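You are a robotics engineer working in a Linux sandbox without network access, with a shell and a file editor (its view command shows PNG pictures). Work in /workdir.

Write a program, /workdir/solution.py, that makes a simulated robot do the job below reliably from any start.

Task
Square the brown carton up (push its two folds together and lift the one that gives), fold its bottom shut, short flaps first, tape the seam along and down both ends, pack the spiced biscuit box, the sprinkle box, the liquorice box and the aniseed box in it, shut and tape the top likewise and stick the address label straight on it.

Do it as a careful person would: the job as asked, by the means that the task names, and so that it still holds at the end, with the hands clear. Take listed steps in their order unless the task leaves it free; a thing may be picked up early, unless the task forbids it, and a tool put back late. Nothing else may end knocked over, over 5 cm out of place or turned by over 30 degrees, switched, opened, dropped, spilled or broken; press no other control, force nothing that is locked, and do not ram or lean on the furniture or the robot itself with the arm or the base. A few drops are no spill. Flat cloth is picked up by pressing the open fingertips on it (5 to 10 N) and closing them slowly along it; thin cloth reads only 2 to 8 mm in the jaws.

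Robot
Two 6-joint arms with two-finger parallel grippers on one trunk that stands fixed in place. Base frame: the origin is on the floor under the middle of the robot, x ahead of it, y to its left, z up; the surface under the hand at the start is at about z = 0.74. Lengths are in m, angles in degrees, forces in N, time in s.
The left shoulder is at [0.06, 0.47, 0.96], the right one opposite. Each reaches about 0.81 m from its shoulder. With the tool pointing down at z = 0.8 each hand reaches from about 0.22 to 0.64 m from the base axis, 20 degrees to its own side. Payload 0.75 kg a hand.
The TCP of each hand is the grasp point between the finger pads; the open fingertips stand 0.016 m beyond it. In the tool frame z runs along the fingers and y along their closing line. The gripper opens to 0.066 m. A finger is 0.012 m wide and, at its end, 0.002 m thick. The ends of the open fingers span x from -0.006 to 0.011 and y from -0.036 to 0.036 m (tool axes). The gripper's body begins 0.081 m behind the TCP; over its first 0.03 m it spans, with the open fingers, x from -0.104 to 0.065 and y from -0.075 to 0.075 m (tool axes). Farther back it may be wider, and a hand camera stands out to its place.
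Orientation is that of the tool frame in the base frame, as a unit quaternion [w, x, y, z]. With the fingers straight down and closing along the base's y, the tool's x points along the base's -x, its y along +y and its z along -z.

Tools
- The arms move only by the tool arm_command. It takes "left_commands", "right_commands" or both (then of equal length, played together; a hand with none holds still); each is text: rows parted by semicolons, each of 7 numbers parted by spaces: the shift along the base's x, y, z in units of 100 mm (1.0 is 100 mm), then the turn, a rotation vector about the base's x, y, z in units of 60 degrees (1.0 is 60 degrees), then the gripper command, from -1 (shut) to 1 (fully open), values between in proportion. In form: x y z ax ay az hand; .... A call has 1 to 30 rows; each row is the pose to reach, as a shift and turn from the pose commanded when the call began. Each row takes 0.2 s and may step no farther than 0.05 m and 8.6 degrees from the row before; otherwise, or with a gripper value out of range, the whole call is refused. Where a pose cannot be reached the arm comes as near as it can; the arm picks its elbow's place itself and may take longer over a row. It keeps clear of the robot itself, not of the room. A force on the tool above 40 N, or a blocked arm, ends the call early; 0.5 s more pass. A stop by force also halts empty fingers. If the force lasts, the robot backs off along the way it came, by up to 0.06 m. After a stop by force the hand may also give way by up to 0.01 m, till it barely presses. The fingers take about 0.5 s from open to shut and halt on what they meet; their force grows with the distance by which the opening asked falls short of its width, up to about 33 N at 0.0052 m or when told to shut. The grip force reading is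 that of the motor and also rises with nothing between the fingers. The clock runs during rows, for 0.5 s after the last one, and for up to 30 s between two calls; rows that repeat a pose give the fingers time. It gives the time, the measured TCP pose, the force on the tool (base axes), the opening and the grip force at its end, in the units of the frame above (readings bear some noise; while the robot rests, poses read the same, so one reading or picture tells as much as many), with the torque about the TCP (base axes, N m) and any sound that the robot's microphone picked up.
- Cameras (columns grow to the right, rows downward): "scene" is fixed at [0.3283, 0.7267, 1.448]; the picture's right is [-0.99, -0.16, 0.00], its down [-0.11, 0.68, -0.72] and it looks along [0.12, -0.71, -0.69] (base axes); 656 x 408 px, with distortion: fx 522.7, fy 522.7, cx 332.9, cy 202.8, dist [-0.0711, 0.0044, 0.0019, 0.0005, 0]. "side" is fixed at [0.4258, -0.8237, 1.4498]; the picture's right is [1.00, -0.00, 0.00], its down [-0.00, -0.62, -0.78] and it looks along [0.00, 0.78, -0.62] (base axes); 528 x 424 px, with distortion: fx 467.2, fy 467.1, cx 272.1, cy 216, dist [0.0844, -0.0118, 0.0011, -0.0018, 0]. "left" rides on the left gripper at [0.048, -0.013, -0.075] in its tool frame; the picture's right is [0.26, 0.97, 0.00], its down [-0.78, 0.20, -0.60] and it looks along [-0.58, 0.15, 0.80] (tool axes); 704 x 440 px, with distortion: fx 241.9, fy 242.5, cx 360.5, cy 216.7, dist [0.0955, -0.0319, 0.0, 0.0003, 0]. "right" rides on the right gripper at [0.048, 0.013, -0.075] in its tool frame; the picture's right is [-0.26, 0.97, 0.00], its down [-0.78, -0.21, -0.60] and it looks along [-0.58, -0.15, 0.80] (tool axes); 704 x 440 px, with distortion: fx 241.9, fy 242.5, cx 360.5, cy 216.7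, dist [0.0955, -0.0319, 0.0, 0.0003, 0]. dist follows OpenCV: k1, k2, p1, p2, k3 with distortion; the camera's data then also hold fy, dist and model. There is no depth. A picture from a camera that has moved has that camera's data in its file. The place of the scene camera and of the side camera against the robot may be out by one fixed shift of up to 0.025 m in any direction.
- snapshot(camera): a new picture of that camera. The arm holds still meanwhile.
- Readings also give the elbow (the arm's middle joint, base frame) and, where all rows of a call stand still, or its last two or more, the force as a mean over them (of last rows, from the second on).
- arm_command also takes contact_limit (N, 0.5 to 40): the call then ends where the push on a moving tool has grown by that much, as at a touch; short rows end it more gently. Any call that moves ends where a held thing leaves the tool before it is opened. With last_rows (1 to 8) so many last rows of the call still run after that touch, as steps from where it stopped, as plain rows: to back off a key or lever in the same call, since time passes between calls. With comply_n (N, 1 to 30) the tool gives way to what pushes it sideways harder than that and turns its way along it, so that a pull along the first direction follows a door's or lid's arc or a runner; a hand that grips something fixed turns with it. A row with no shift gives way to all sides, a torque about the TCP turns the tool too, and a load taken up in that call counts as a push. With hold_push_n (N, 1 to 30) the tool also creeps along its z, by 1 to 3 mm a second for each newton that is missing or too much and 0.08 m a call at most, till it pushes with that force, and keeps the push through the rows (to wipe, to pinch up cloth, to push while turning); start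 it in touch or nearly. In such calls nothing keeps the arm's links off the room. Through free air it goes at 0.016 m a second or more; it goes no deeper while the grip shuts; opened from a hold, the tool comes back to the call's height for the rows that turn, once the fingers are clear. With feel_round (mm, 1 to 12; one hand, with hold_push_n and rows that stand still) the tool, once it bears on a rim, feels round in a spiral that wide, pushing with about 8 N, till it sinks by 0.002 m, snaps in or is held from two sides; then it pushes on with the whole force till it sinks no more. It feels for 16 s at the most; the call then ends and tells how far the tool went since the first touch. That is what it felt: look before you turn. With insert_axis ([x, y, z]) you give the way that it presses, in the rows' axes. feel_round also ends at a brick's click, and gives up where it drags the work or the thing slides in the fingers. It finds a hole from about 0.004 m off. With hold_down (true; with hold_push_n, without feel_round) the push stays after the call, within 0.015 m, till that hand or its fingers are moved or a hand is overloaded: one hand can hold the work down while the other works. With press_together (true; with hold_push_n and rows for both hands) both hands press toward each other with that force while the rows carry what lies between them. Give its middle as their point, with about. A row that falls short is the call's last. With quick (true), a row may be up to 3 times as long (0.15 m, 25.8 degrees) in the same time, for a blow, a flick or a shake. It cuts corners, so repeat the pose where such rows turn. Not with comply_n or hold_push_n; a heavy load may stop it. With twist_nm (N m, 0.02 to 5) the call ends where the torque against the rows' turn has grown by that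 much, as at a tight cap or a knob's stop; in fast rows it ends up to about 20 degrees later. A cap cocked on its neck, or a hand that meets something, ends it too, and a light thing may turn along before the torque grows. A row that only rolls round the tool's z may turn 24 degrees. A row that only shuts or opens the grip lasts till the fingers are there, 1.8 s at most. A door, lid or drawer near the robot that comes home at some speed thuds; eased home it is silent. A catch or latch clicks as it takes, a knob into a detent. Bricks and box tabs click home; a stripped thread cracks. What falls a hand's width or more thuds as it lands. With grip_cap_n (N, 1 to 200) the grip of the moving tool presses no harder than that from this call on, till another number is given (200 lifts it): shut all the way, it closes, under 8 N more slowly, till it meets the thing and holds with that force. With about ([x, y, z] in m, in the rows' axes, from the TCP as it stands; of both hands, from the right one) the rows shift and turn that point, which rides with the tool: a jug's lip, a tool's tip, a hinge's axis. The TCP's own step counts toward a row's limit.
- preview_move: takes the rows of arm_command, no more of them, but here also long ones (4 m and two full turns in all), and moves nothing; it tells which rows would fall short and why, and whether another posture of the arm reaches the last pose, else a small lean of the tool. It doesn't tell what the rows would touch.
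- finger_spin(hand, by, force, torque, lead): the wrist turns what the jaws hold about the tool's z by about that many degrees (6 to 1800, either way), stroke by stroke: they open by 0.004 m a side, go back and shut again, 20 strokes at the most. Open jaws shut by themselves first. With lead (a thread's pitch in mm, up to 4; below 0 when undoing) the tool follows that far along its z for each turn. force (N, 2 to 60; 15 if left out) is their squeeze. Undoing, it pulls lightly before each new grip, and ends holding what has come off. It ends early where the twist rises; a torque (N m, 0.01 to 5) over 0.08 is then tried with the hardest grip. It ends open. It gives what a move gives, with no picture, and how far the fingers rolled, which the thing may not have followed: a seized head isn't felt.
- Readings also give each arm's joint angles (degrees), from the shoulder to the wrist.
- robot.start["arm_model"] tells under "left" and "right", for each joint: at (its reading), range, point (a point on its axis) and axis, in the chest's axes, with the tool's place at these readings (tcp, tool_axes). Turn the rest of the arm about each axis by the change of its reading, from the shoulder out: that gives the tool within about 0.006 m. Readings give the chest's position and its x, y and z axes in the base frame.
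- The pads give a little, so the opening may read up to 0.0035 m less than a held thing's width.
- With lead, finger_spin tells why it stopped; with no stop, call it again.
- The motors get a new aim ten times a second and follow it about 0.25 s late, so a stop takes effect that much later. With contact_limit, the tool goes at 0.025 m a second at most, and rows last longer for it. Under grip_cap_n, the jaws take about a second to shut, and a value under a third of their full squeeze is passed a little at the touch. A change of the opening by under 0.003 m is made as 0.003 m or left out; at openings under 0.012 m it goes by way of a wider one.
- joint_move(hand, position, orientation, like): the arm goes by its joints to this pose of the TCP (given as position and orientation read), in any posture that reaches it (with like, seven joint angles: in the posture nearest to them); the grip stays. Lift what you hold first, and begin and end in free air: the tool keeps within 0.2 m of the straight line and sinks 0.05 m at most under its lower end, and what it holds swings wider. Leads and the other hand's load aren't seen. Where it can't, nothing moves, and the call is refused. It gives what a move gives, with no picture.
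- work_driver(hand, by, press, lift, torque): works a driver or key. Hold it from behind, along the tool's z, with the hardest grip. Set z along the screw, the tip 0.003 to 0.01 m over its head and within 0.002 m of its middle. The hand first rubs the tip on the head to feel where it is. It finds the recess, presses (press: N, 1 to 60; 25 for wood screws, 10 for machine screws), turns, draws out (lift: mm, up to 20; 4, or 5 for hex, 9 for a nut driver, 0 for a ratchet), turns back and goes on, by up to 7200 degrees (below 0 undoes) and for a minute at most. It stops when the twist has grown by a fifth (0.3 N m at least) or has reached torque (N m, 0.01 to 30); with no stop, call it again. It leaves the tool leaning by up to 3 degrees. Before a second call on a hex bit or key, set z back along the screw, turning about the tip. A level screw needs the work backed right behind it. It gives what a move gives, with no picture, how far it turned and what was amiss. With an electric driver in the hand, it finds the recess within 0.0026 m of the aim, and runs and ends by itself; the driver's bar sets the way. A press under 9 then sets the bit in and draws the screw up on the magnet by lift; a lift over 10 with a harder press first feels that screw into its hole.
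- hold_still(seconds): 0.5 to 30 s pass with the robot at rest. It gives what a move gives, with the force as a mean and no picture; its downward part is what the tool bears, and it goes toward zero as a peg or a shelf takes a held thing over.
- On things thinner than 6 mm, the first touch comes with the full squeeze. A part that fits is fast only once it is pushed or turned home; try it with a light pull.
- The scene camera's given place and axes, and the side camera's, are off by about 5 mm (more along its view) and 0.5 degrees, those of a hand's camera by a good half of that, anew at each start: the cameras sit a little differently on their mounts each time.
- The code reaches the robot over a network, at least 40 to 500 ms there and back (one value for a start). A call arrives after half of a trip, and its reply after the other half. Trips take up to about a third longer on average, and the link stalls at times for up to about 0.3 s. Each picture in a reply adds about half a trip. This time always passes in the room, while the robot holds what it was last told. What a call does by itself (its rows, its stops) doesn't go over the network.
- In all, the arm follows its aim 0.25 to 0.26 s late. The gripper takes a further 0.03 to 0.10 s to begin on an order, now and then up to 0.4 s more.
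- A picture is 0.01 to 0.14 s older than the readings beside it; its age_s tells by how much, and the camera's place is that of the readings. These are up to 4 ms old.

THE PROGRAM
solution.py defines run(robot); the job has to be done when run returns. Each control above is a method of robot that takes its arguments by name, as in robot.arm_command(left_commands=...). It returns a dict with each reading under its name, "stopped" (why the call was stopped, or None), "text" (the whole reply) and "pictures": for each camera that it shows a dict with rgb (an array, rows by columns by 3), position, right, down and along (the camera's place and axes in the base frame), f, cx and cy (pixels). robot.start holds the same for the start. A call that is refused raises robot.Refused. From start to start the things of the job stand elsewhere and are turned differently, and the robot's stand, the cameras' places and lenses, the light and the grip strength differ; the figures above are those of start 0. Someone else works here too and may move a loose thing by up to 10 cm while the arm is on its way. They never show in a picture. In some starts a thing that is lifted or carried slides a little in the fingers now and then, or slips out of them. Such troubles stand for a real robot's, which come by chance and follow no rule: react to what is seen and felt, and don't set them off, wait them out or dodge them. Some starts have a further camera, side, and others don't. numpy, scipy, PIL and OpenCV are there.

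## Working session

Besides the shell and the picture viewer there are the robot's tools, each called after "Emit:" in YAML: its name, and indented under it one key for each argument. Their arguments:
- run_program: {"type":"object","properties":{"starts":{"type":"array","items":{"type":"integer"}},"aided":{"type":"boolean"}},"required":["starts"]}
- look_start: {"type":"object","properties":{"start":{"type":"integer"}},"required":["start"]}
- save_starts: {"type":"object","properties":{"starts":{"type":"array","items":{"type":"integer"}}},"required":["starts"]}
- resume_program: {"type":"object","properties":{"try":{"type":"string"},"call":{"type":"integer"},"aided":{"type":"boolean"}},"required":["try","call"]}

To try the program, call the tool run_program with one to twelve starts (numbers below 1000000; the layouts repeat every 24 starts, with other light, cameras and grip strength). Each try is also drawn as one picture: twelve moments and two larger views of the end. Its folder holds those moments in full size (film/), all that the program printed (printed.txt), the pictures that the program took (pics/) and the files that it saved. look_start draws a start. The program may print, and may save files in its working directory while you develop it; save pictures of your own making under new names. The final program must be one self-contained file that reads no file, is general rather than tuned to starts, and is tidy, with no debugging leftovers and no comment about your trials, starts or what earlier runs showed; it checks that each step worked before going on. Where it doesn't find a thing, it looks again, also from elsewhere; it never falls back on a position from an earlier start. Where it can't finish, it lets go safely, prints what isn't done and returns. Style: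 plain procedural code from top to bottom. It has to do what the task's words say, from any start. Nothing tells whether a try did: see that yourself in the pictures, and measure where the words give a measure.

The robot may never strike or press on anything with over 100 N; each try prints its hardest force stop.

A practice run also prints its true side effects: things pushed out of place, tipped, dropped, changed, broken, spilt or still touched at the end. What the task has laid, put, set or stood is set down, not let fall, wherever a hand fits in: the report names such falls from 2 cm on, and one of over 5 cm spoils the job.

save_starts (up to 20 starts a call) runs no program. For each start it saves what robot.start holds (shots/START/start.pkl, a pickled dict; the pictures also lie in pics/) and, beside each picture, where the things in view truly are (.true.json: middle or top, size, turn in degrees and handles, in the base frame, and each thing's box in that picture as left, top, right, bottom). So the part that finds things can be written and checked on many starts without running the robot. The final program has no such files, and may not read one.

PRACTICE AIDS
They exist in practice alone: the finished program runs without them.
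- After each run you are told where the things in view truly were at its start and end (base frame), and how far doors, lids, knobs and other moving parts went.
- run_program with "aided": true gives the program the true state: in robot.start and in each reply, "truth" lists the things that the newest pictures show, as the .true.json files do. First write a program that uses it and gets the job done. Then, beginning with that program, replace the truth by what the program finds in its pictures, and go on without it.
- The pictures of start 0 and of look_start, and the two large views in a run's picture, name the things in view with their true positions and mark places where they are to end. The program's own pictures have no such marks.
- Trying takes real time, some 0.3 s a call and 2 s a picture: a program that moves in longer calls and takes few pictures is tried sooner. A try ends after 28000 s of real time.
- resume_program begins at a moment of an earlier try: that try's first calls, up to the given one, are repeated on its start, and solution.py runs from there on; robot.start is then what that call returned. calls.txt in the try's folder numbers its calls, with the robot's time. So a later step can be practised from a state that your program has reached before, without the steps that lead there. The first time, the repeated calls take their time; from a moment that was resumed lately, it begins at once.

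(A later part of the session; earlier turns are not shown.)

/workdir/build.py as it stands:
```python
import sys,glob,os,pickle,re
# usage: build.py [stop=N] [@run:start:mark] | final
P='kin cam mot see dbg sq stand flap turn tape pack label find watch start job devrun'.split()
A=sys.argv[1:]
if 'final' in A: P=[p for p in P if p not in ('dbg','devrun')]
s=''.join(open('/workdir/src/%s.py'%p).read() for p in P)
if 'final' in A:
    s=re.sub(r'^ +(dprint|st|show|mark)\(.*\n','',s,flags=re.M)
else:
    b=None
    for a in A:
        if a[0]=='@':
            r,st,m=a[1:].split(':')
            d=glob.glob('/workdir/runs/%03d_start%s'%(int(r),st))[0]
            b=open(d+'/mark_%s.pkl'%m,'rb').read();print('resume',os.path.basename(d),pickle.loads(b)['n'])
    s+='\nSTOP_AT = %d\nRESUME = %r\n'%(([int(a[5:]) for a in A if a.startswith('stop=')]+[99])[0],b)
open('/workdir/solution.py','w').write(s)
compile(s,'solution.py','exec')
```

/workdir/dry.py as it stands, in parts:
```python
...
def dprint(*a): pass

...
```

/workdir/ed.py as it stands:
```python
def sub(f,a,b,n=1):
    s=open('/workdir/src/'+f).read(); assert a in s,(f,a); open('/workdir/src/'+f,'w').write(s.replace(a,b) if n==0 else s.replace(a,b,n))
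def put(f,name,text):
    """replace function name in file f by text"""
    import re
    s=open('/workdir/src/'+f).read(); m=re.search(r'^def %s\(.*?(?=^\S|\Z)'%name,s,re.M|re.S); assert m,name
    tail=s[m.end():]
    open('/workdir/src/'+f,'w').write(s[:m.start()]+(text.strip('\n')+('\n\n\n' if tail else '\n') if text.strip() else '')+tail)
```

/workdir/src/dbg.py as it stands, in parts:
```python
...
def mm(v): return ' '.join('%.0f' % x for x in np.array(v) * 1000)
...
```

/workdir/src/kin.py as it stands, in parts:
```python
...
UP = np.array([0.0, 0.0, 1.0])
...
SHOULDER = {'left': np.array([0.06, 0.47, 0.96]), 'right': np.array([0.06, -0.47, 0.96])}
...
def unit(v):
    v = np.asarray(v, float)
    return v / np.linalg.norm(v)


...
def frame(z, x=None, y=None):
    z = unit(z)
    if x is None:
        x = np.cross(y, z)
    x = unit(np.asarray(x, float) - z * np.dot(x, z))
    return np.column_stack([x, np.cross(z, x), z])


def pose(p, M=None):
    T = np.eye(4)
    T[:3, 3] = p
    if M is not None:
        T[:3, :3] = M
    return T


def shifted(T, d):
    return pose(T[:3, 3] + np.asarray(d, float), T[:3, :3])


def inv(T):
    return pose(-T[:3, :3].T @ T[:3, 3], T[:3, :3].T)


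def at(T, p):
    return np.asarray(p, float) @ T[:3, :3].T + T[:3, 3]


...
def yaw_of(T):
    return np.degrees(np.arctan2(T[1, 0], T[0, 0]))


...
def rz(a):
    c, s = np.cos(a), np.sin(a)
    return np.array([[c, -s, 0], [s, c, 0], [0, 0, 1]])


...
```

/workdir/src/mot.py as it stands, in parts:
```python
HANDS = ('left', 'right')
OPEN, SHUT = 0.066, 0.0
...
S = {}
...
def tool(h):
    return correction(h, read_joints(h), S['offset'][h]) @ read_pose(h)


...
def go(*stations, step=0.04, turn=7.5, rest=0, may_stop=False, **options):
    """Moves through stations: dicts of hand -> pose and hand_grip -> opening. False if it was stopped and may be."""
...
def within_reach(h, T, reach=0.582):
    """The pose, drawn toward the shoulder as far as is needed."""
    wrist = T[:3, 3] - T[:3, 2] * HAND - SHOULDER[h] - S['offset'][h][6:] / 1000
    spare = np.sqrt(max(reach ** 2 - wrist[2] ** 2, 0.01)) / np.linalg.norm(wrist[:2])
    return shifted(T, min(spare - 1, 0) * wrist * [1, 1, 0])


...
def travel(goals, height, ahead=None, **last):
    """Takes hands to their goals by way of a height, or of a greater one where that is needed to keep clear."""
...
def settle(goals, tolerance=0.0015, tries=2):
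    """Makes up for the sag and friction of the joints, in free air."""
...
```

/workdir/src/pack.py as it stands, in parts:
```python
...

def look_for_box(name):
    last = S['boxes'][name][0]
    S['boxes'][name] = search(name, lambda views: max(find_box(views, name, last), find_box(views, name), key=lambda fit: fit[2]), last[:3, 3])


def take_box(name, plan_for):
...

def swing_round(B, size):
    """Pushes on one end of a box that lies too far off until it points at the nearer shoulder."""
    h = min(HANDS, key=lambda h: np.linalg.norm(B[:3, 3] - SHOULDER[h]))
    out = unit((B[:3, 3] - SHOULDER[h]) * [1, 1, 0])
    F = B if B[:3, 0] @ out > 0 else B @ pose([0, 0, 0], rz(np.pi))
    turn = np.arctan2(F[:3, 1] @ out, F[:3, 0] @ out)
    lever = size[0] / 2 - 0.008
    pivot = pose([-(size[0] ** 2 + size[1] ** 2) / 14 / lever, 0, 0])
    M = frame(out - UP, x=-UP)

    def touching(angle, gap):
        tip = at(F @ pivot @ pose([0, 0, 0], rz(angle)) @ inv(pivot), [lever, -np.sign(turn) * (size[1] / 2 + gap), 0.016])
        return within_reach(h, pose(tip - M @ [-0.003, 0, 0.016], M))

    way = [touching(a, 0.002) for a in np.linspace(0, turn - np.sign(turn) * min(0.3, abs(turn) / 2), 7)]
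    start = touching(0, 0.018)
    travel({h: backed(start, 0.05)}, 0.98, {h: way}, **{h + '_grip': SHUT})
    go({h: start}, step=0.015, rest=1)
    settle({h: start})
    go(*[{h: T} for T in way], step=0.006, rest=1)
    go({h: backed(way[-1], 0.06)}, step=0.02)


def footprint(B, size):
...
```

View /workdir/v/a.png

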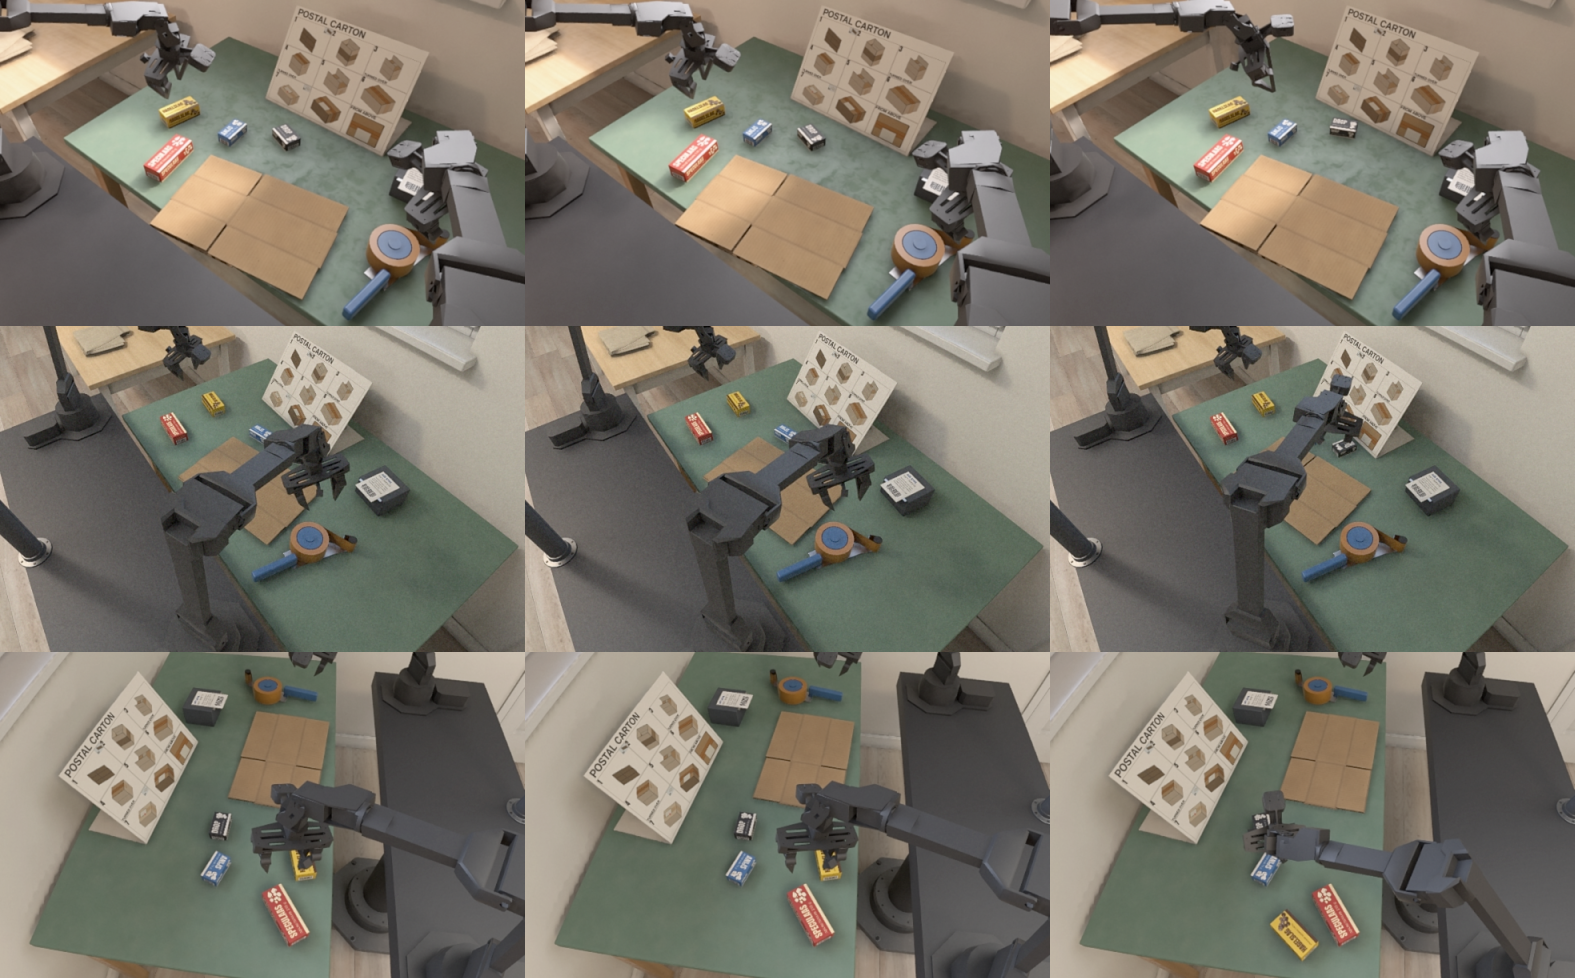

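```bash
cd /workdir; cat src/sq.py; grep -n "HAND\b" src/kin.py | head -3; cat xb.py; sed -n 1,200p t6.py | cut -c1-220
```

```text
CORNER = {'left': np.array([-0.003, 0, 0.016]), 'right': np.array([0.008, 0, 0.016])}


def pusher(h, y, z, lean):
    """A hand leaning outward with a corner of its fingertips at (y, z) of the lying carton."""
    a = np.radians(lean)
    M = frame([0, MIRROR[h] * np.sin(a), -np.cos(a)], x=[0, 1, 0])
    return pose(np.array([0, y, z]) - M @ CORNER[h], M)


def on_arc(C, angle, squeeze=0.003, down=0.0):
    """Both hands on the two folds while the short walls stand at an angle."""
    t = np.radians(angle)
    left, right = np.interp(angle, [25, 60, 100], [15, 32, 53]), np.interp(angle, [25, 55, 100, 135, 150], [20, 5, -30, -32, -22])
    face, past = np.radians(13 - right), 0.012
    y = -LONG / 2 - SHORT * np.cos(t) - 0.003 * np.sin(t) - past * np.sin(face) + squeeze
    z = 0.005 + SHORT * np.sin(t) - past * np.cos(face) - down
    up = np.interp(angle, [30, 54], [0, 0.005])
    return {'left': C @ pusher('left', LONG / 2 + CARD * np.sin(t) - up * np.cos(t) - squeeze, 0.011 * np.sin(np.radians(left)) + up, left),
            'right': C @ pusher('right', y, z, right)}


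def push_folds(C, height):
    """Pushes the folds together and lifts the upper one. True once the carton has opened."""
    across = C[:3, 1]
    start = {'left': C @ pusher('left', LONG / 2 + 0.008, 0.006, 15), 'right': C @ pusher('right', -LONG / 2 - SHORT - 0.012, height, 20)}
    travel({h: shifted(T, 0.1 * UP) for h, T in start.items()}, 0.88)
    settle({h: shifted(T, 0.1 * UP) for h, T in start.items()}, 0.006)
    go({h: shifted(T, 0.02 * UP) for h, T in start.items()})
    check_carton()
    go(dict(start, left_grip=0.05, right_grip=0.05, step=0.006), rest=1)
    settle(start, 0.001, 3)
    lift, drag, flat, before = 0.0, [], None, None
    for _ in range(60):
        tips = {h: at(inv(C), at(tool(h), CORNER[h])) for h in HANDS}
        span, push = np.linalg.norm((tips['left'] - tips['right'])[1:]), -force('right') @ across
        if span > LONG + SHORT + 0.004:
            drag = drag[-1:] + [np.clip(push, 0, 8)]
        push -= np.mean(drag or [3])
        if span < LONG + SHORT - 0.008 and lift < 0.04:
            return False
        if flat is None and push > 4 and span < LONG + SHORT + 0.004 and before - span < 0.0007:
            flat = span
        before = span
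        if flat and lift > 0.05 and span < flat - 0.005:
            return True
        if flat and (push > 8 or lift < 0.02) and lift < 0.07:
            lift += 0.005 if lift < 0.02 else 0.008
        station = steer({'left': C @ pusher('left', 0, 0, 15), 'right': C @ pusher('right', 0, height + lift, 20)},
                        free=across, limit=0.008 if flat else 0.002)
        station['left'][2, 3] = S['aim']['left'][2, 3] + np.clip((force('left')[2] - 7) / 2500, -0.0015, 0.0015)
        station['left'][:3, 3] -= across * np.clip(tips['left'][1] - LONG / 2, 0, 0.003) * (force('left') @ across < 22)
        station['right'][:3, 3] += across * np.clip(((13 if lift < 0.07 else 19) - push) / 2000, -0.001, 0.002 + lift / 30)
        if not go(station, rest=1, may_stop=True):
            return False
        show('%.0f %.1f %.0f' % (lift * 1000, span * 1000, push), 1)
    return False


def drag(C, goal):
    """Slides the flat carton to a goal under the fingertips of both hands."""
    def pressing(F, heights):
        return {h: F @ pose([-0.02, y, z] - leaning(h, lean[h]) @ [0.008, 0, 0.016], leaning(h, lean[h]))
                for h, y, z in zip(HANDS, (0.06, -0.19), heights)}

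    lean = {'left': np.interp(C[1, 3], [-0.1, 0], [45, 25]), 'right': np.interp(C[1, 3], [0.05, 0.14], [15, 25])}
    way, heights = [between(C, goal, s) for s in np.linspace(0, 1, 2 + int(apart(C, goal) / 0.035))], np.array([0.002, 0.004])
    travel(pressing(C, (0.04, 0.04)), 0.86, {h: [pressing(F, heights)[h] for F in way] for h in HANDS}, left_grip=0.05, right_grip=0.05)
    check_carton()
    expect(goal, 2, STRAIGHT, STRAIGHT)
    go(pressing(C, heights), step=0.007, rest=1)
    for F in [C] + way:
        heights -= np.clip([(15 - force(h)[2]) / 4000 for h in HANDS], -0.003, 0.003)
        go(pressing(F, heights), step=0.012, turn=3, rest=1)
    dprint('dragged %s' % mm(heights))
    go({h: tool(h) for h in HANDS}, pressing(goal, (0.04, 0.04)), step=0.015)


def open_out(C, angle):
    """With both hands on the folds, raises the walls from an angle and bends them well past square so that they stay."""
    D, half = station('open'), max(angle, 55)
    expect(D, 85, STRAIGHT, STRAIGHT)
    go(*[on_arc(C, a, 0.008 if a == angle else 0.005) for a in np.arange(angle, half + 1, 8)], step=0.006)
    dprint('half')
    go(*[on_arc(between(C, D, s), half, 0.005) for s in np.linspace(0, 1, 5)], step=0.012, turn=3)
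    go(*[on_arc(D, a) for a in np.arange(half + 5, 101, 8)], step=0.008)
    go({'right': on_arc(D, 103, 0.003, 0.005)['right']}, step=0.008, rest=2)
    dprint('103')
    left = S['aim']['left']
    go({'left': shifted(left, [0, 0.03, 0.005]), 'step': 0.005}, {'left': shifted(left, [0, 0.09, 0.15])}, {'left': shifted(left, [0, 0.25, 0.25])})
    go(*[{'right': on_arc(D, a, 0, 0.003)['right']} for a in (112, 120, 126, 132, 137, 142)], step=0.008, rest=2)
    dprint('142')
    go(*[{'right': on_arc(D, a, 0, 0.003)['right']} for a in range(135, 78, -8)], step=0.012)
    go({'right': shifted(S['aim']['right'], [0, -0.04, 0.06])})


def square_up():
    C, angle, _ = watch()
    if angle > 70:
        return True
    if angle > 15:
        travel({h: backed(T, 0.03) for h, T in on_arc(C, angle, -0.025).items()}, headroom(), left_grip=0.05, right_grip=0.05)
        go(on_arc(C, angle, -0.025), on_arc(C, angle, 0), step=0.008)
        open_out(C, angle)
    elif apart(C, station('flat')) > 0.03:
        drag(C, station('flat'))
    elif push_folds(C, 0.008):
        open_out(C, 30)
    else:
        raise RuntimeError('the carton did not open')
    return False
94:FOREARM, HAND = 0.3, 0.2
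105:    T = pose(wrist + R6[:, 0] * HAND, R6 @ TOOL_IN_FLANGE)
112:    w = T[:3, 3] - T[:3, 2] * HAND - SHOULDER[h]
# experiment build: python3 xb.py file.py [@run:start:mark] ; file.py defines run(robot) or exp()
import sys,subprocess
subprocess.run(['python3','build.py']+sys.argv[2:])
s=open('solution.py').read()+'\n'+open(sys.argv[1]).read()+'''
def run(robot):
    begin(robot)
    for t in robot.start.get('truth', []) or []: TR[t['name']] = dict(t, t=0)
    if RESUME is not None:
        old = pickle.loads(RESUME)
        S.update(old['S']); NCALL[0] = old['n']
        for k, v in old['TR'].items(): TR.setdefault(k, v)
    try: exp()
    except Exception: print(traceback.format_exc()); _print('crash')
    keep()
'''
open('solution.py','w').write(s);compile(s,'s','exec')
PARTS='kin cam mot see sq stand flap turn tape pack label find watch start job'.split()
exec(open('dry.py').read())
import time
_tc=tape_cover
W=pickle.load(open('world.pkl','rb'))
def check_carton(): pass
def check_grip(*a): pass
def holds(*a): return True
def tape_cover(E):
    try: _tc(E)
    except TypeError: pass
    return (1,[1,1]) if S.get('tp')==E[2,3] else (0,[0,0])
def colour_inside(*a): return 1
def label_in_hand(): return True
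def label_lies_on(G): return True
def look_round(): return []
def look(c): return None
def find_box(v,n,near=None): return (*S['boxes'][n],0.9)
def find_gun(v): return S['tape gun'],0.9
def fit_label(*a): return S['label'],0.9
def gun_in_hand(v): return DROOPED,0.9
def search(w,f,near):
    h,T=overlook(np.array([*near[:2],TABLE]));travel({h:T},headroom());return [S[w]]
def look_for_box(n): pass
def carton_state(v): return 0.9,S['maybe'][0]
def push_folds(C,h):
    travel(on_arc(C,3,-0.01),0.88);return True
def press_down(h,T,n): go({h:T})
def lay_tape(E):
    S['tp']=E[2,3]
    def g(*a): go({'right':gun_at(E,0,*a)},step=0.01,turn=4)
    g(-PAST_END-0.012,-0.08,100);g(-PAST_END+0.03,-0.08,100);g(-PAST_END+0.02,0.03,100);g(-0.04,0,100)
    aside = shifted(on_top(E, 0.05), E[:3, :3] @ [0.03, 0.03, 0])
    R.held['right']=at(inv(DROOPED),GUN)
    go({'left': on_both_flaps(E, 0.05)}, step=0.015)
    travel({'left': aside}, aside[2, 3], {'left': [on_top(E, 0)]}, left_grip=SHUT)
    g(0.085,0.005,100);g(0.085,0.01,60);g(0.085,0.005,25);go({'left':on_top(E,0)});g(END+0.012,0,25);g(END-0.02,-0.075,25);g(END,-0.04,52);g(END+0.04,-0.035,52)
    go({'right': within_reach('right', gun_at(E, 0, PAST_END + 0.05, 0.05, 52))}, step=0.02);go({'left':aside});R.held.clear()
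_sh=shove
def shove(E,g):
    _sh(E,g)
    if apart(g,station('pack aside',SQUAT))<0.001: OUTP.append('aside')
_sw=swing_round
def swing_round(B,size):
    _sw(B,size);n=[k for k,v in S['boxes'].items() if v[0] is B][0];OUTP.append('nudge')
    h=min(HANDS,key=lambda h:np.linalg.norm(B[:3,3]-SHOULDER[h]));o=(B[:3,3]-SHOULDER[h]);a=np.degrees(np.arctan2(o[1],o[0]));d=(a-yaw_of(B)+90)%180-90
    S['boxes'][n]=level_pose(*B[:2,3],yaw_of(B)+d-np.sign(d)*min(17,abs(d)/2)),size
_sg=slide_gun
def slide_gun(g):
    OUTP.append('slide %.0f %.0f'%tuple(1000*(g-S['tape gun'])[:2,3]));_sg(g)
_tr=travel
import inspect
def travel(goals,*a,**k):
    n=len(R.log);q0={h:R.q[h].copy() for h in HANDS};w0=dict(R.w)
    _tr(goals,*a,**k)
    sol={'carton':carton_solid(*S['maybe'][0]),'feeder':feeder(),**{n[:5]:b for n,b in S['boxes'].items() if n not in S['packed'] and not S['carried']}}
    if not (S['carried'].get('right') and S['carried']['right'].get('put back') is return_gun): sol['gun']=other_things('')[0]
    for h in goals:
        def P(q,w):
            T,e,wr=fk(h,q,True);ring=np.vstack([np.eye(3),-np.eye(3)])*0.035
            held=[at(T@inv(DROOPED),GUN)] if h=='right' and 'gun' not in sol else []
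            return np.vstack([at(T,hand_cloud(w)),(np.linspace(e,wr,10)[:,None]+ring).reshape(-1,3),*held])
        Ps=[P(q0[h],w0[h])]+[P(e[h][5],e[h][7]) for e in R.log[n:]]
        for name,o in sol.items():
            d=np.array([distance_to(o,p).min() for p in Ps]);i=d.argmin()
            if d[i]<min(0.015,d[0]-0.004,d[-1]-0.004): print('  SWEEP',what[-14:],inspect.stack()[1].function,h,name,'%.0f (%.0f %.0f) at %d/%d'%(1000*d[i],1000*d[0],1000*d[-1],i,len(d)),R.log[n+i-1][h][5].round())
for s in map(int,sys.argv[2:]) if sys.argv[2:] else W:
    w=W[s];R=Dry();begin(R);t=time.time();OUTP=[]
    S.update({'boxes':{n:(B,BOXES[n]) for n,B in w['B'].items()},'packed':[],'maybe':[],'tape gun':w['G'],'gun home':w['G'],'label':w['L'],'held':DROOPED})
    S['table']=np.array([[w['edge'],-0.7],[0.8,-0.7],[0.8,w['left']],[w['edge'],w['left']]],np.float32)
    expect(w['C'],2,STRAIGHT,STRAIGHT);choose_stations(w['edge']);
    for what,step,*args in JOB[1:]:
        for k in range(5):
            try:
                if step(*args): break
            except RuntimeError as e: print('  !',what,e);withdraw()
        else: print('  FAIL',what)
        L=R.log
        if L and (sys.argv[1]=='v' or min(e['hh'] for e in L)<0.02 or any(min(e[h][i] for e in L)<m for h in HANDS for i,m in enumerate((3,-1,0.006,0.004)))): R.report(what[-16:])
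        R.log=[]
    print('=',s,OUTP,flush=True)
```

```bash
cd /workdir; python3 - <<'E'
from ed import *
put('pack.py','swing_round','''def swing_round(B, size):
    """Hooks the shut fingers over the far edge of a box that lies too far off and draws one end toward the nearer shoulder."""
    h = min(HANDS, key=lambda h: np.linalg.norm(B[:3, 3] - SHOULDER[h]))
    out = unit((B[:3, 3] - SHOULDER[h]) * [1, 1, 0])
    F = B if B[:3, 0] @ out > 0 else B @ pose([0, 0, 0], rz(np.pi))
    side = np.sign(F[:3, 1] @ out)
    lever = size[0] / 2 - 0.014
    pivot = pose([(size[0] ** 2 + size[1] ** 2) / 14 / lever, 0, 0])
    M = frame(out - UP, x=-UP)

    def hooked(angle, gap):
        edge = at(F @ pivot @ pose([0, 0, 0], rz(side * angle)) @ inv(pivot), [-lever, side * (size[1] / 2 + gap), size[2]])
        return within_reach(h, pose(edge - M @ [0.013, 0, -0.004], M), 0.592)

    start, way = hooked(0, 0.012), [hooked(a, 0) for a in np.linspace(0, 0.9, 7)]
    travel({h: shifted(start, 0.03 * UP)}, 0.98, {h: way}, **{h + '_grip': SHUT})
    settle({h: shifted(start, 0.03 * UP)})
    go({h: start}, step=0.006, rest=1)
    dprint('hook %s' % mm((tool(h) - start)[:3, 3]))
    go(*[{h: T} for T in way], step=0.006, rest=1)
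    dprint('hooked %s' % mm((tool(h) - way[-1])[:3, 3]))
    go({h: shifted(way[-1], 0.06 * UP)}, step=0.015)
''')
sub('pack.py',"""        look_for_box(name)


def make_room""","""        look_for_box(name)
        dprint('now %s %.0f' % (mm(S['boxes'][name][0][:2, 3]), yaw_of(S['boxes'][name][0])))


def make_room""")
E
python3 build.py stop=5
```

```text
(no output)
```

Emit:
run_program:
  starts: [11,15,14,17,23]
  aided: true

```text
start 11: the program ran to its end; ended at 157 s after 93 calls; force stops 0; side effects: none; picture: runs/120_start11/film.png
truly, at the start (base frame, m): brown carton middle [0.362, 0.106, 0.742], turned -81.0 degrees; spiced biscuit box middle [0.388, 0.316, 0.76], turned 8.0 degrees; brown carton inside top [0.318, 0.099, 0.828], turned -81.0 degrees; sprinkle box middle [0.542, 0.435, 0.76], turned -15.0 degrees; liquorice box middle [0.653, 0.115, 0.755], turned -112.0 degrees; aniseed box middle [0.574, 0.249, 0.756], turned 3.0 degrees; address label middle [0.676, -0.27, 0.815], turned -86.0 degrees; brown carton back wall middle [0.389, -0.062, 0.752], turned to 178.0 degrees (shut 90.0, open 0.0); brown carton back bottom flap middle [0.296, -0.077, 0.752], turned to 0.0 degrees (shut 90.0, open 0.0); brown carton back top flap middle [0.482, -0.047, 0.752], turned to 0.0 degrees (shut 90.0, open 0.0); brown carton front bottom flap middle [0.269, 0.091, 0.742], turned to 0.0 degrees (shut 90.0, open 0.0); brown carton left wall middle [0.356, 0.14, 0.749], turned to 2.0 degrees (shut 90.0, open 0.0); brown carton left bottom flap middle [0.267, 0.126, 0.749], turned to 0.0 degrees (shut 90.0, open 0.0); brown carton front top flap middle [0.454, 0.121, 0.742], turned to 0.0 degrees (shut 90.0, open 0.0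); brown carton left top flap middle [0.445, 0.155, 0.749], turned to 0.0 degrees (shut 90.0, open 0.0); blue tape gun middle [0.444, -0.3, 0.769], turned -10.0 degrees
truly, at the end (base frame, m): brown carton middle [0.362, 0.106, 0.742], turned -81.0 degrees; spiced biscuit box middle [0.388, 0.316, 0.76], turned 8.0 degrees; brown carton inside top [0.318, 0.099, 0.828], turned -81.0 degrees; sprinkle box middle [0.542, 0.435, 0.76], turned -15.0 degrees; liquorice box middle [0.392, 0.424, 0.755], turned -8.0 degrees; aniseed box middle [0.534, 0.321, 0.756], turned -107.0 degrees; address label middle [0.676, -0.27, 0.815], turned -86.0 degrees; blue tape gun middle [0.444, -0.3, 0.769], turned -10.0 degrees; brown carton left wall middle [0.356, 0.14, 0.749], turned to 2.0 degrees (shut 90.0, open 0.0); brown carton left bottom flap middle [0.267, 0.126, 0.749], turned to 0.0 degrees (shut 90.0, open 0.0); brown carton left top flap middle [0.445, 0.155, 0.749], turned to 0.0 degrees (shut 90.0, open 0.0); brown carton right bottom flap middle [0.306, -0.111, 0.745], turned to -0.0 degrees (shut 90.0, open 0.0); brown carton right wall middle [0.395, -0.097, 0.745], turned to 2.0 degrees (shut 90.0, open 0.0); brown carton back bottom flap middle [0.296, -0.077, 0.752], turned to 0.0 degrees (shut 90.0, open 0.0); brown carton front bottom flap middle [0.269, 0.091, 0.742], turned to 0.0 degrees (shut 90.0, open 0.0); brown carton front top flap middle [0.454, 0.121, 0.742], turned to 0.0 degrees (shut 90.0, open 0.0)
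truly, parts that move: brown carton back wall turns from 90 (shut) to 0 (open) degrees: 178 at the start, 178 to 178 on the way, 178 at the end; brown carton back bottom flap turns from 90 (shut) to 0 (open) degrees: 0 at the start, 0 to 0 on the way, 0 at the end; brown carton back top flap turns from 90 (shut) to 0 (open) degrees: 0 at the start, 0 to 0 on the way, 0 at the end; brown carton front bottom flap turns from 90 (shut) to 0 (open) degrees: 0 at the start, 0 to 0 on the way, 0 at the end; brown carton left wall turns from 90 (shut) to 0 (open) degrees: 2 at the start, 2 to 2 on the way, 2 at the end; brown carton left bottom flap turns from 90 (shut) to 0 (open) degrees: 0 at the start, 0 to 0 on the way, 0 at the end; brown carton front top flap turns from 90 (shut) to 0 (open) degrees: 0 at the start, 0 to 0 on the way, 0 at the end; brown carton left top flap turns from 90 (shut) to 0 (open) degrees: 0 at the start, 0 to 0 on the way, 0 at the end

start 15: the program ran to its end; ended at 384 s after 186 calls; force stops 0; side effects: none; picture: runs/120_start15/film.png
truly, at the start (base frame, m): brown carton middle [0.405, 0.013, 0.742], turned -77.0 degrees; spiced biscuit box middle [0.343, 0.317, 0.76], turned 86.0 degrees; brown carton inside top [0.362, 0.002, 0.828], turned -77.0 degrees; sprinkle box middle [0.541, 0.359, 0.76], turned -97.0 degrees; liquorice box middle [0.639, -0.077, 0.755], turned 131.0 degrees; aniseed box middle [0.596, 0.095, 0.756], turned -77.0 degrees; address label middle [0.713, -0.361, 0.815], turned -97.0 degrees; brown carton left bottom flap middle [0.309, 0.026, 0.749], turned to 0.0 degrees (shut 90.0, open 0.0); brown carton left wall middle [0.397, 0.047, 0.749], turned to 2.0 degrees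 (shut 90.0, open 0.0); brown carton front bottom flap middle [0.314, -0.009, 0.742], turned to 0.0 degrees (shut 90.0, open 0.0); brown carton left top flap middle [0.485, 0.067, 0.749], turned to 0.0 degrees (shut 90.0, open 0.0); brown carton front top flap middle [0.496, 0.034, 0.742], turned to 0.0 degrees (shut 90.0, open 0.0); brown carton back bottom flap middle [0.352, -0.174, 0.752], turned to 0.0 degrees (shut 90.0, open 0.0); brown carton back wall middle [0.444, -0.153, 0.752], turned to 178.0 degrees (shut 90.0, open 0.0); blue tape gun middle [0.396, -0.373, 0.769], turned -10.0 degrees
truly, at the end (base frame, m): spiced biscuit box middle [0.343, 0.317, 0.76], turned 86.0 degrees; brown carton inside top [0.353, 0.005, 0.828], turned -90.0 degrees; sprinkle box middle [0.541, 0.359, 0.76], turned -97.0 degrees; liquorice box middle [0.574, -0.218, 0.755], turned -170.0 degrees; aniseed box middle [0.596, 0.095, 0.756], turned -77.0 degrees; address label middle [0.713, -0.361, 0.815], turned -97.0 degrees; blue tape gun middle [0.396, -0.373, 0.769], turned -10.0 degrees; brown carton right bottom flap middle [0.306, -0.2, 0.745], turned to -0.0 degrees (shut 90.0, open 0.0); brown carton right wall middle [0.396, -0.201, 0.745], turned to 2.0 degrees (shut 90.0, open 0.0); brown carton back bottom flap middle [0.303, -0.165, 0.752], turned to 0.0 degrees (shut 90.0, open 0.0); brown carton back wall middle [0.397, -0.165, 0.752], turned to 178.0 degrees (shut 90.0, open 0.0); brown carton right top flap middle [0.486, -0.201, 0.745], turned to -0.0 degrees (shut 90.0, open 0.0); brown carton back top flap middle [0.49, -0.166, 0.752], turned to 0.1 degrees (shut 90.0, open 0.0); brown carton left bottom flap middle [0.308, 0.04, 0.749], turned to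 0.0 degrees (shut 90.0, open 0.0); brown carton left wall middle [0.398, 0.04, 0.749], turned to 2.0 degrees (shut 90.0, open 0.0); brown carton front bottom flap middle [0.304, 0.005, 0.742], turned to 0.0 degrees (shut 90.0, open 0.0)
truly, parts that move: brown carton left bottom flap turns from 90 (shut) to 0 (open) degrees: 0 at the start, 0 to 0 on the way, 0 at the end; brown carton left wall turns from 90 (shut) to 0 (open) degrees: 2 at the start, 2 to 2 on the way, 2 at the end; brown carton front bottom flap turns from 90 (shut) to 0 (open) degrees: 0 at the start, 0 to 0 on the way, 0 at the end; brown carton left top flap turns from 90 (shut) to 0 (open) degrees: 0 at the start, 0 to 0 on the way, 0 at the end; brown carton front top flap turns from 90 (shut) to 0 (open) degrees: 0 at the start, 0 to 0 on the way, 0 at the end; brown carton back bottom flap turns from 90 (shut) to 0 (open) degrees: 0 at the start, 0 to 0 on the way, 0 at the end; brown carton back wall turns from 90 (shut) to 0 (open) degrees: 178 at the start, 178 to 178 on the way, 178 at the end; brown carton right bottom flap turns from 90 (shut) to 0 (open) degrees: -0 at the start, -0 to -0 on the way, -0 at the end
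NOT DONE make room round the liquorice box

start 14: the program ran to its end; ended at 135 s after 82 calls; force stops 0; side effects: none; picture: runs/120_start14/film.png
truly, at the start (base frame, m): brown carton middle [0.371, 0.051, 0.742], turned -94.0 degrees; spiced biscuit box middle [0.307, 0.262, 0.76], turned -134.0 degrees; brown carton inside top [0.327, 0.054, 0.828], turned -94.0 degrees; sprinkle box middle [0.384, 0.405, 0.76], turned 147.0 degrees; liquorice box middle [0.488, 0.27, 0.755], turned -97.0 degrees; aniseed box middle [0.583, 0.103, 0.756], turned -134.0 degrees; address label middle [0.629, -0.337, 0.815], turned -78.0 degrees; brown carton left wall middle [0.374, 0.086, 0.749], turned to 2.0 degrees (shut 90.0, open 0.0); brown carton back bottom flap middle [0.264, -0.111, 0.752], turned to 0.0 degrees (shut 90.0, open 0.0); brown carton left bottom flap middle [0.284, 0.093, 0.749], turned to 0.0 degrees (shut 90.0, open 0.0); brown carton left top flap middle [0.464, 0.079, 0.749], turned to 0.0 degrees (shut 90.0, open 0.0); brown carton back wall middle [0.358, -0.118, 0.752], turned to 178.0 degrees (shut 90.0, open 0.0); brown carton front bottom flap middle [0.278, 0.058, 0.742], turned to 0.0 degrees (shut 90.0, open 0.0); brown carton front top flap middle [0.465, 0.044, 0.742], turned to 0.0 degrees (shut 90.0, open 0.0); brown carton back top flap middle [0.451, -0.126, 0.752], turned to 0.0 degrees (shut 90.0, open 0.0); blue tape gun middle [0.407, -0.356, 0.769], turned -11.0 degrees
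truly, at the end (base frame, m): brown carton middle [0.366, 0.052, 0.742], turned -92.0 degrees; spiced biscuit box middle [0.335, 0.305, 0.76], turned -30.0 degrees; brown carton inside top [0.322, 0.053, 0.828], turned -92.0 degrees; sprinkle box middle [0.384, 0.405, 0.76], turned 147.0 degrees; liquorice box middle [0.488, 0.27, 0.755], turned -97.0 degrees; aniseed box middle [0.517, 0.404, 0.756], turned 81.0 degrees; address label middle [0.629, -0.337, 0.815], turned -78.0 degrees; blue tape gun middle [0.407, -0.356, 0.769], turned -11.0 degrees; brown carton right wall middle [0.358, -0.153, 0.745], turned to 2.0 degrees (shut 90.0, open 0.0); brown carton right bottom flap middle [0.268, -0.149, 0.745], turned to -0.0 degrees (shut 90.0, open 0.0); brown carton back wall middle [0.359, -0.118, 0.752], turned to 178.0 degrees (shut 90.0, open 0.0); brown carton right top flap middle [0.448, -0.157, 0.745], turned to -0.0 degrees (shut 90.0, open 0.0); brown carton back bottom flap middle [0.265, -0.114, 0.752], turned to 0.0 degrees (shut 90.0, open 0.0); brown carton back top flap middle [0.453, -0.122, 0.752], turned to 0.0 degrees (shut 90.0, open 0.0); brown carton left bottom flap middle [0.278, 0.091, 0.749], turned to 0.0 degrees (shut 90.0, open 0.0); brown carton left wall middle [0.368, 0.087, 0.749], turned to 2.0 degrees (shut 90.0, open 0.0)
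truly, parts that move: brown carton left wall turns from 90 (shut) to 0 (open) degrees: 2 at the start, 2 to 2 on the way, 2 at the end; brown carton back bottom flap turns from 90 (shut) to 0 (open) degrees: 0 at the start, 0 to 0 on the way, 0 at the end; brown carton left bottom flap turns from 90 (shut) to 0 (open) degrees: 0 at the start, 0 to 0 on the way, 0 at the end; brown carton left top flap turns from 90 (shut) to 0 (open) degrees: 0 at the start, 0 to 0 on the way, 0 at the end; brown carton back wall turns from 90 (shut) to 0 (open) degrees: 178 at the start, 178 to 178 on the way, 178 at the end; brown carton front bottom flap turns from 90 (shut) to 0 (open) degrees: 0 at the start, 0 to 0 on the way, 0 at the end; brown carton front top flap turns from 90 (shut) to 0 (open) degrees: 0 at the start, 0 to 0 on the way, 0 at the end; brown carton back top flap turns from 90 (shut) to 0 (open) degrees: 0 at the start, 0 to 0 on the way, 0 at the end

start 17: the program ran to its end; ended at 116 s after 67 calls; force stops 0; side effects: none; picture: runs/120_start17/film.png
truly, at the start (base frame, m): brown carton middle [0.462, -0.078, 0.742], turned -89.0 degrees; spiced biscuit box middle [0.634, 0.261, 0.76], turned 125.0 degrees; brown carton inside top [0.418, -0.078, 0.828], turned -89.0 degrees; sprinkle box middle [0.31, 0.336, 0.76], turned -88.0 degrees; liquorice box middle [0.403, 0.325, 0.755], turned 63.0 degrees; aniseed box middle [0.653, 0.092, 0.756], turned -172.0 degrees; address label middle [0.665, -0.37, 0.815], turned -90.0 degrees; brown carton left bottom flap middle [0.372, -0.043, 0.749], turned to 0.0 degrees (shut 90.0, open 0.0); brown carton left wall middle [0.462, -0.042, 0.749], turned to 2.0 degrees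 (shut 90.0, open 0.0); brown carton front bottom flap middle [0.369, -0.079, 0.742], turned to 0.0 degrees (shut 90.0, open 0.0); brown carton back bottom flap middle [0.371, -0.249, 0.752], turned to 0.0 degrees (shut 90.0, open 0.0); brown carton left top flap middle [0.552, -0.041, 0.749], turned to 0.0 degrees (shut 90.0, open 0.0); brown carton front top flap middle [0.556, -0.076, 0.742], turned to 0.0 degrees (shut 90.0, open 0.0); brown carton back wall middle [0.464, -0.247, 0.752], turned to 178.0 degrees (shut 90.0, open 0.0); brown carton back top flap middle [0.558, -0.246, 0.752], turned to 0.0 degrees (shut 90.0, open 0.0)
truly, at the end (base frame, m): brown carton middle [0.462, -0.078, 0.742], turned -89.0 degrees; spiced biscuit box middle [0.634, 0.261, 0.76], turned 125.0 degrees; brown carton inside top [0.418, -0.078, 0.828], turned -89.0 degrees; sprinkle box middle [0.31, 0.336, 0.76], turned -88.0 degrees; liquorice box middle [0.403, 0.325, 0.755], turned 63.0 degrees; aniseed box middle [0.491, 0.4, 0.756], turned 141.0 degrees; address label middle [0.665, -0.37, 0.815], turned -90.0 degrees; brown carton back bottom flap middle [0.371, -0.249, 0.752], turned to 0.0 degrees (shut 90.0, open 0.0); brown carton back wall middle [0.464, -0.247, 0.752], turned to 178.0 degrees (shut 90.0, open 0.0); blue tape gun middle [0.459, -0.443, 0.769], turned -10.0 degrees; brown carton front bottom flap middle [0.369, -0.079, 0.742], turned to 0.0 degrees (shut 90.0, open 0.0); brown carton back top flap middle [0.558, -0.246, 0.752], turned to 0.0 degrees (shut 90.0, open 0.0); brown carton left bottom flap middle [0.372, -0.043, 0.749], turned to 0.0 degrees (shut 90.0, open 0.0); brown carton left wall middle [0.462, -0.042, 0.749], turned to 2.0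 degrees (shut 90.0, open 0.0); brown carton front top flap middle [0.556, -0.076, 0.742], turned to 0.0 degrees (shut 90.0, open 0.0); brown carton left top flap middle [0.552, -0.041, 0.749], turned to 0.0 degrees (shut 90.0, open 0.0)
truly, parts that move: brown carton left bottom flap turns from 90 (shut) to 0 (open) degrees: 0 at the start, 0 to 0 on the way, 0 at the end; brown carton left wall turns from 90 (shut) to 0 (open) degrees: 2 at the start, 2 to 2 on the way, 2 at the end; brown carton front bottom flap turns from 90 (shut) to 0 (open) degrees: 0 at the start, 0 to 0 on the way, 0 at the end; brown carton back bottom flap turns from 90 (shut) to 0 (open) degrees: 0 at the start, 0 to 0 on the way, 0 at the end; brown carton left top flap turns from 90 (shut) to 0 (open) degrees: 0 at the start, 0 to 0 on the way, 0 at the end; brown carton front top flap turns from 90 (shut) to 0 (open) degrees: 0 at the start, 0 to 0 on the way, 0 at the end; brown carton back wall turns from 90 (shut) to 0 (open) degrees: 178 at the start, 178 to 178 on the way, 178 at the end; brown carton back top flap turns from 90 (shut) to 0 (open) degrees: 0 at the start, 0 to 0 on the way, 0 at the end

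start 23: the program ran to its end; ended at 217 s after 142 calls; force stops 0; side effects: none; picture: runs/120_start23/film.png
truly, at the start (base frame, m): brown carton middle [0.365, -0.104, 0.742], turned -101.0 degrees; spiced biscuit box middle [0.316, 0.098, 0.76], turned 169.0 degrees; brown carton inside top [0.321, -0.096, 0.828], turned -101.0 degrees; sprinkle box middle [0.349, 0.218, 0.76], turned 91.0 degrees; liquorice box middle [0.579, 0.062, 0.755], turned 67.0 degrees; aniseed box middle [0.458, 0.17, 0.756], turned 147.0 degrees; address label middle [0.565, -0.42, 0.815], turned -90.0 degrees; brown carton back wall middle [0.333, -0.271, 0.752], turned to 178.0 degrees (shut 90.0, open 0.0); brown carton back top flap middle [0.425, -0.289, 0.752], turned to 0.0 degrees (shut 90.0, open 0.0); brown carton left bottom flap middle [0.283, -0.053, 0.749], turned to 0.0 degrees (shut 90.0, open 0.0); brown carton left wall middle [0.371, -0.07, 0.749], turned to 2.0 degrees (shut 90.0, open 0.0); brown carton front top flap middle [0.457, -0.122, 0.742], turned to 0.0 degrees (shut 90.0, open 0.0); brown carton left top flap middle [0.46, -0.087, 0.749], turned to 0.0 degrees (shut 90.0, open 0.0); brown carton back bottom flap middle [0.241, -0.254, 0.752], turned to 0.0 degrees (shut 90.0, open 0.0); brown carton front bottom flap middle [0.273, -0.087, 0.742], turned to 0.0 degrees (shut 90.0, open 0.0); blue tape gun middle [0.359, -0.493, 0.769], turned -10.0 degrees
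truly, at the end (base frame, m): brown carton middle [0.365, -0.104, 0.742], turned -101.0 degrees; spiced biscuit box middle [0.414, 0.344, 0.76], turned 160.0 degrees; brown carton inside top [0.321, -0.096, 0.828], turned -101.0 degrees; sprinkle box middle [0.475, 0.443, 0.76], turned 177.0 degrees; liquorice box middle [0.335, 0.262, 0.755], turned 174.0 degrees; aniseed box middle [0.558, 0.322, 0.756], turned -106.0 degrees; address label middle [0.565, -0.42, 0.815], turned -90.0 degrees; brown carton back wall middle [0.333, -0.271, 0.752], turned to 178.0 degrees (shut 90.0, open 0.0); brown carton back top flap middle [0.425, -0.289, 0.752], turned to 0.0 degrees (shut 90.0, open 0.0); brown carton back bottom flap middle [0.241, -0.254, 0.752], turned to 0.0 degrees (shut 90.0, open 0.0); blue tape gun middle [0.359, -0.493, 0.769], turned -10.0 degrees; brown carton front top flap middle [0.457, -0.122, 0.742], turned to 0.0 degrees (shut 90.0, open 0.0); brown carton front bottom flap middle [0.273, -0.087, 0.742], turned to 0.0 degrees (shut 90.0, open 0.0); brown carton left wall middle [0.371, -0.07, 0.749], turned to 2.0 degrees (shut 90.0, open 0.0); brown carton left top flap middle [0.46, -0.087, 0.749], turned to 0.0 degrees (shut 90.0, open 0.0); brown carton left bottom flap middle [0.283, -0.053, 0.749], turned to 0.0 degrees (shut 90.0, open 0.0)
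truly, parts that move: brown carton back wall turns from 90 (shut) to 0 (open) degrees: 178 at the start, 178 to 178 on the way, 178 at the end; brown carton back top flap turns from 90 (shut) to 0 (open) degrees: 0 at the start, 0 to 0 on the way, 0 at the end; brown carton left bottom flap turns from 90 (shut) to 0 (open) degrees: 0 at the start, 0 to 0 on the way, 0 at the end; brown carton left wall turns from 90 (shut) to 0 (open) degrees: 2 at the start, 2 to 2 on the way, 2 at the end; brown carton front top flap turns from 90 (shut) to 0 (open) degrees: 0 at the start, 0 to 0 on the way, 0 at the end; brown carton left top flap turns from 90 (shut) to 0 (open) degrees: 0 at the start, 0 to 0 on the way, 0 at the end; brown carton back bottom flap turns from 90 (shut) to 0 (open) degrees: 0 at the start, 0 to 0 on the way, 0 at the end; brown carton front bottom flap turns from 90 (shut) to 0 (open) degrees: 0 at the start, 0 to 0 on the way, 0 at the end
```

```bash
cd /workdir; for s in 11 15 14 17 23; do echo "-- $s"; grep -E "hook|now |MOVED|Troub|STOP|box .* (left|right)|NOT|TEXT" runs/120_start$s/log.txt | sed 's/| C.*F\[/F[/' | cut -c1-150 | head -32; done
```

```text
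-- 11
39   hook -2 -3 2 F[ 2 -1  6][ 2  1 -1]
40   hooked 4 2 3 F[ 9 -4 -2][ 2  0 -1]
46   now 621 132 74 F[ 7 -3  1][2 1 0]
49   hook 4 -1 10 F[-2  0  2][2 1 0]
50   hooked 3 1 1 F[ 7 -3 -2][ 1  0 -1]
56   now 580 138 89 F[ 3 -2 -2][1 0 0]
61   box liquorice box left 0.91 3 F[ 2 -1  2][2 0 0]
76   box aniseed box left 0.95 1 F[ 2 -1  2][0 1 0]
-- 15
39   TEXT right hand out of reach, approached as far as the arm can: row 4 (row 4: joint 2 at its end (1 is at the shoulder); short by 0.007 m and 0.0
39   hook 0 -0 6 F[-2  1  0][5 5 5]
40   hooked -1 2 7 F[-1  1  0][ 8  7 -3]
46   now 621 -96 138 F[-1  0 -1][6 4 1]
50   hook 0 2 1 F[-1  1  0][-4 -4  3]
51   hooked 1 8 3 F[0 1 0][6 7 0]
57   now 603 -125 147 F[0 0 0][5 4 0]
61   hook -0 1 -0 F[0 0 1][-5 -7  3]
62   hooked -0 9 2 F[0 2 1][ 4  6 -1]
68   now 590 -158 167 F[-1  1  0][ 1 -1 -2]
71   hook 0 2 -1 F[ 0  1 -1][-3 -3  4]
72   hooked -4 8 -1 F[0 0 0][4 2 0]
73   TEXT right hand out of reach, approached as far as the arm can: row 3 (row 3: joint 4 at its end (1 is at the shoulder); short by 0.011 m and 0.0
73 Trouble: a move was cut short: out of reach
84   hook -0 -1 0 F[ 3 -2  0][-4 -3  3]
85   hooked -6 4 -4 F[ 2 -1  1][ 4  2 -3]
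86   TEXT right hand out of reach, approached as far as the arm can: row 3 (row 3: joint 4 at its end (1 is at the shoulder); short by 0.003 m and 0.0
86 Trouble: a move was cut short: out of reach
96   hook 0 -3 -1 F[0 0 0][-4 -5  4]
97   hooked -6 3 -6 F[0 1 1][ 4  3 -2]
98   TEXT right hand out of reach, approached as far as the arm can: row 3 (row 3: joint 4 at its end (1 is at the shoulder); short by 0.007 m and 0.0
98 Trouble: a move was cut short: out of reach
109   hook -1 -1 -1 F[0 1 1][-2 -4  3]
110   hooked -5 1 -7 F[0 1 1][ 4  3 -3]
111   TEXT right hand out of reach, approached as far as the arm can: row 2 (row 2: joint 4 at its end (1 is at the shoulder); short by 0.011 m and 0.
111 Trouble: a move was cut short: out of reach
116   TEXT right hand out of reach, approached as far as the arm can: row 8 (row 8: joint 4 at its end (1 is at the shoulder); short by 0.008 m and 3.
116 Trouble: a move was cut short: out of reach
127   hook 1 -0 9 F[1 0 1][0 1 1]
128   hooked -6 -3 -4 F[1 0 1][ 4  3 -2]
129   TEXT right hand out of reach, approached as far as the arm can: row 2 (row 2: the arm can't take that pose from this posture; short by 0.016 m a
129 Trouble: a move was cut short: out of reach
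-- 14
41   box spiced biscuit box left 0.96 1 F[ 1 -1  2][-2  0  0]
53   hook 1 -1 4 F[-6  5  4][-1 -1  0]
54   hooked 1 -4 4 F[ 4 -4 -3][-2  0  1]
60   now 557 129 34 F[-1  2 -3][0 0 0]
65   box aniseed box left 0.93 2 F[ 2 -2  2][0 0 1]
-- 17
40   hook -2 1 -3 F[ 2 -2  5][-1  0  0]
41   hooked -2 -4 -1 F[ 8 -6 -3][-1  0  0]
47   now 660 133 170 F[ 4 -3  0][-1  0  0]
52   box aniseed box left 0.89 5 F[2 1 2][0 0 0]
-- 23
41   box spiced biscuit box left 0.95 2 F[0 0 2][4 1 0]
45 Trouble: the left hand does not hold what it should
56   box spiced biscuit box left 0.97 72 F[1 0 2][4 1 1]
61 Trouble: the spiced biscuit box is not where it was
72   box spiced biscuit box left 0.96 4 F[1 0 2][ 0 -1  2]
86   box sprinkle box left 0.94 1 F[0 0 2][0 0 1]
100   hook 2 0 5 F[-8  5  2][-1  0  0]
101   hooked 4 3 1 F[ 7 -3 -2][-1  0  0]
107   now 542 74 78 F[ 4 -3 -1][ 0 -1  0]
112   box liquorice box left 0.89 3 F[0 0 2][0 2 0]
127   box aniseed box left 0.95 2 F[ 0 -1  2][ 0  0 -1]
```

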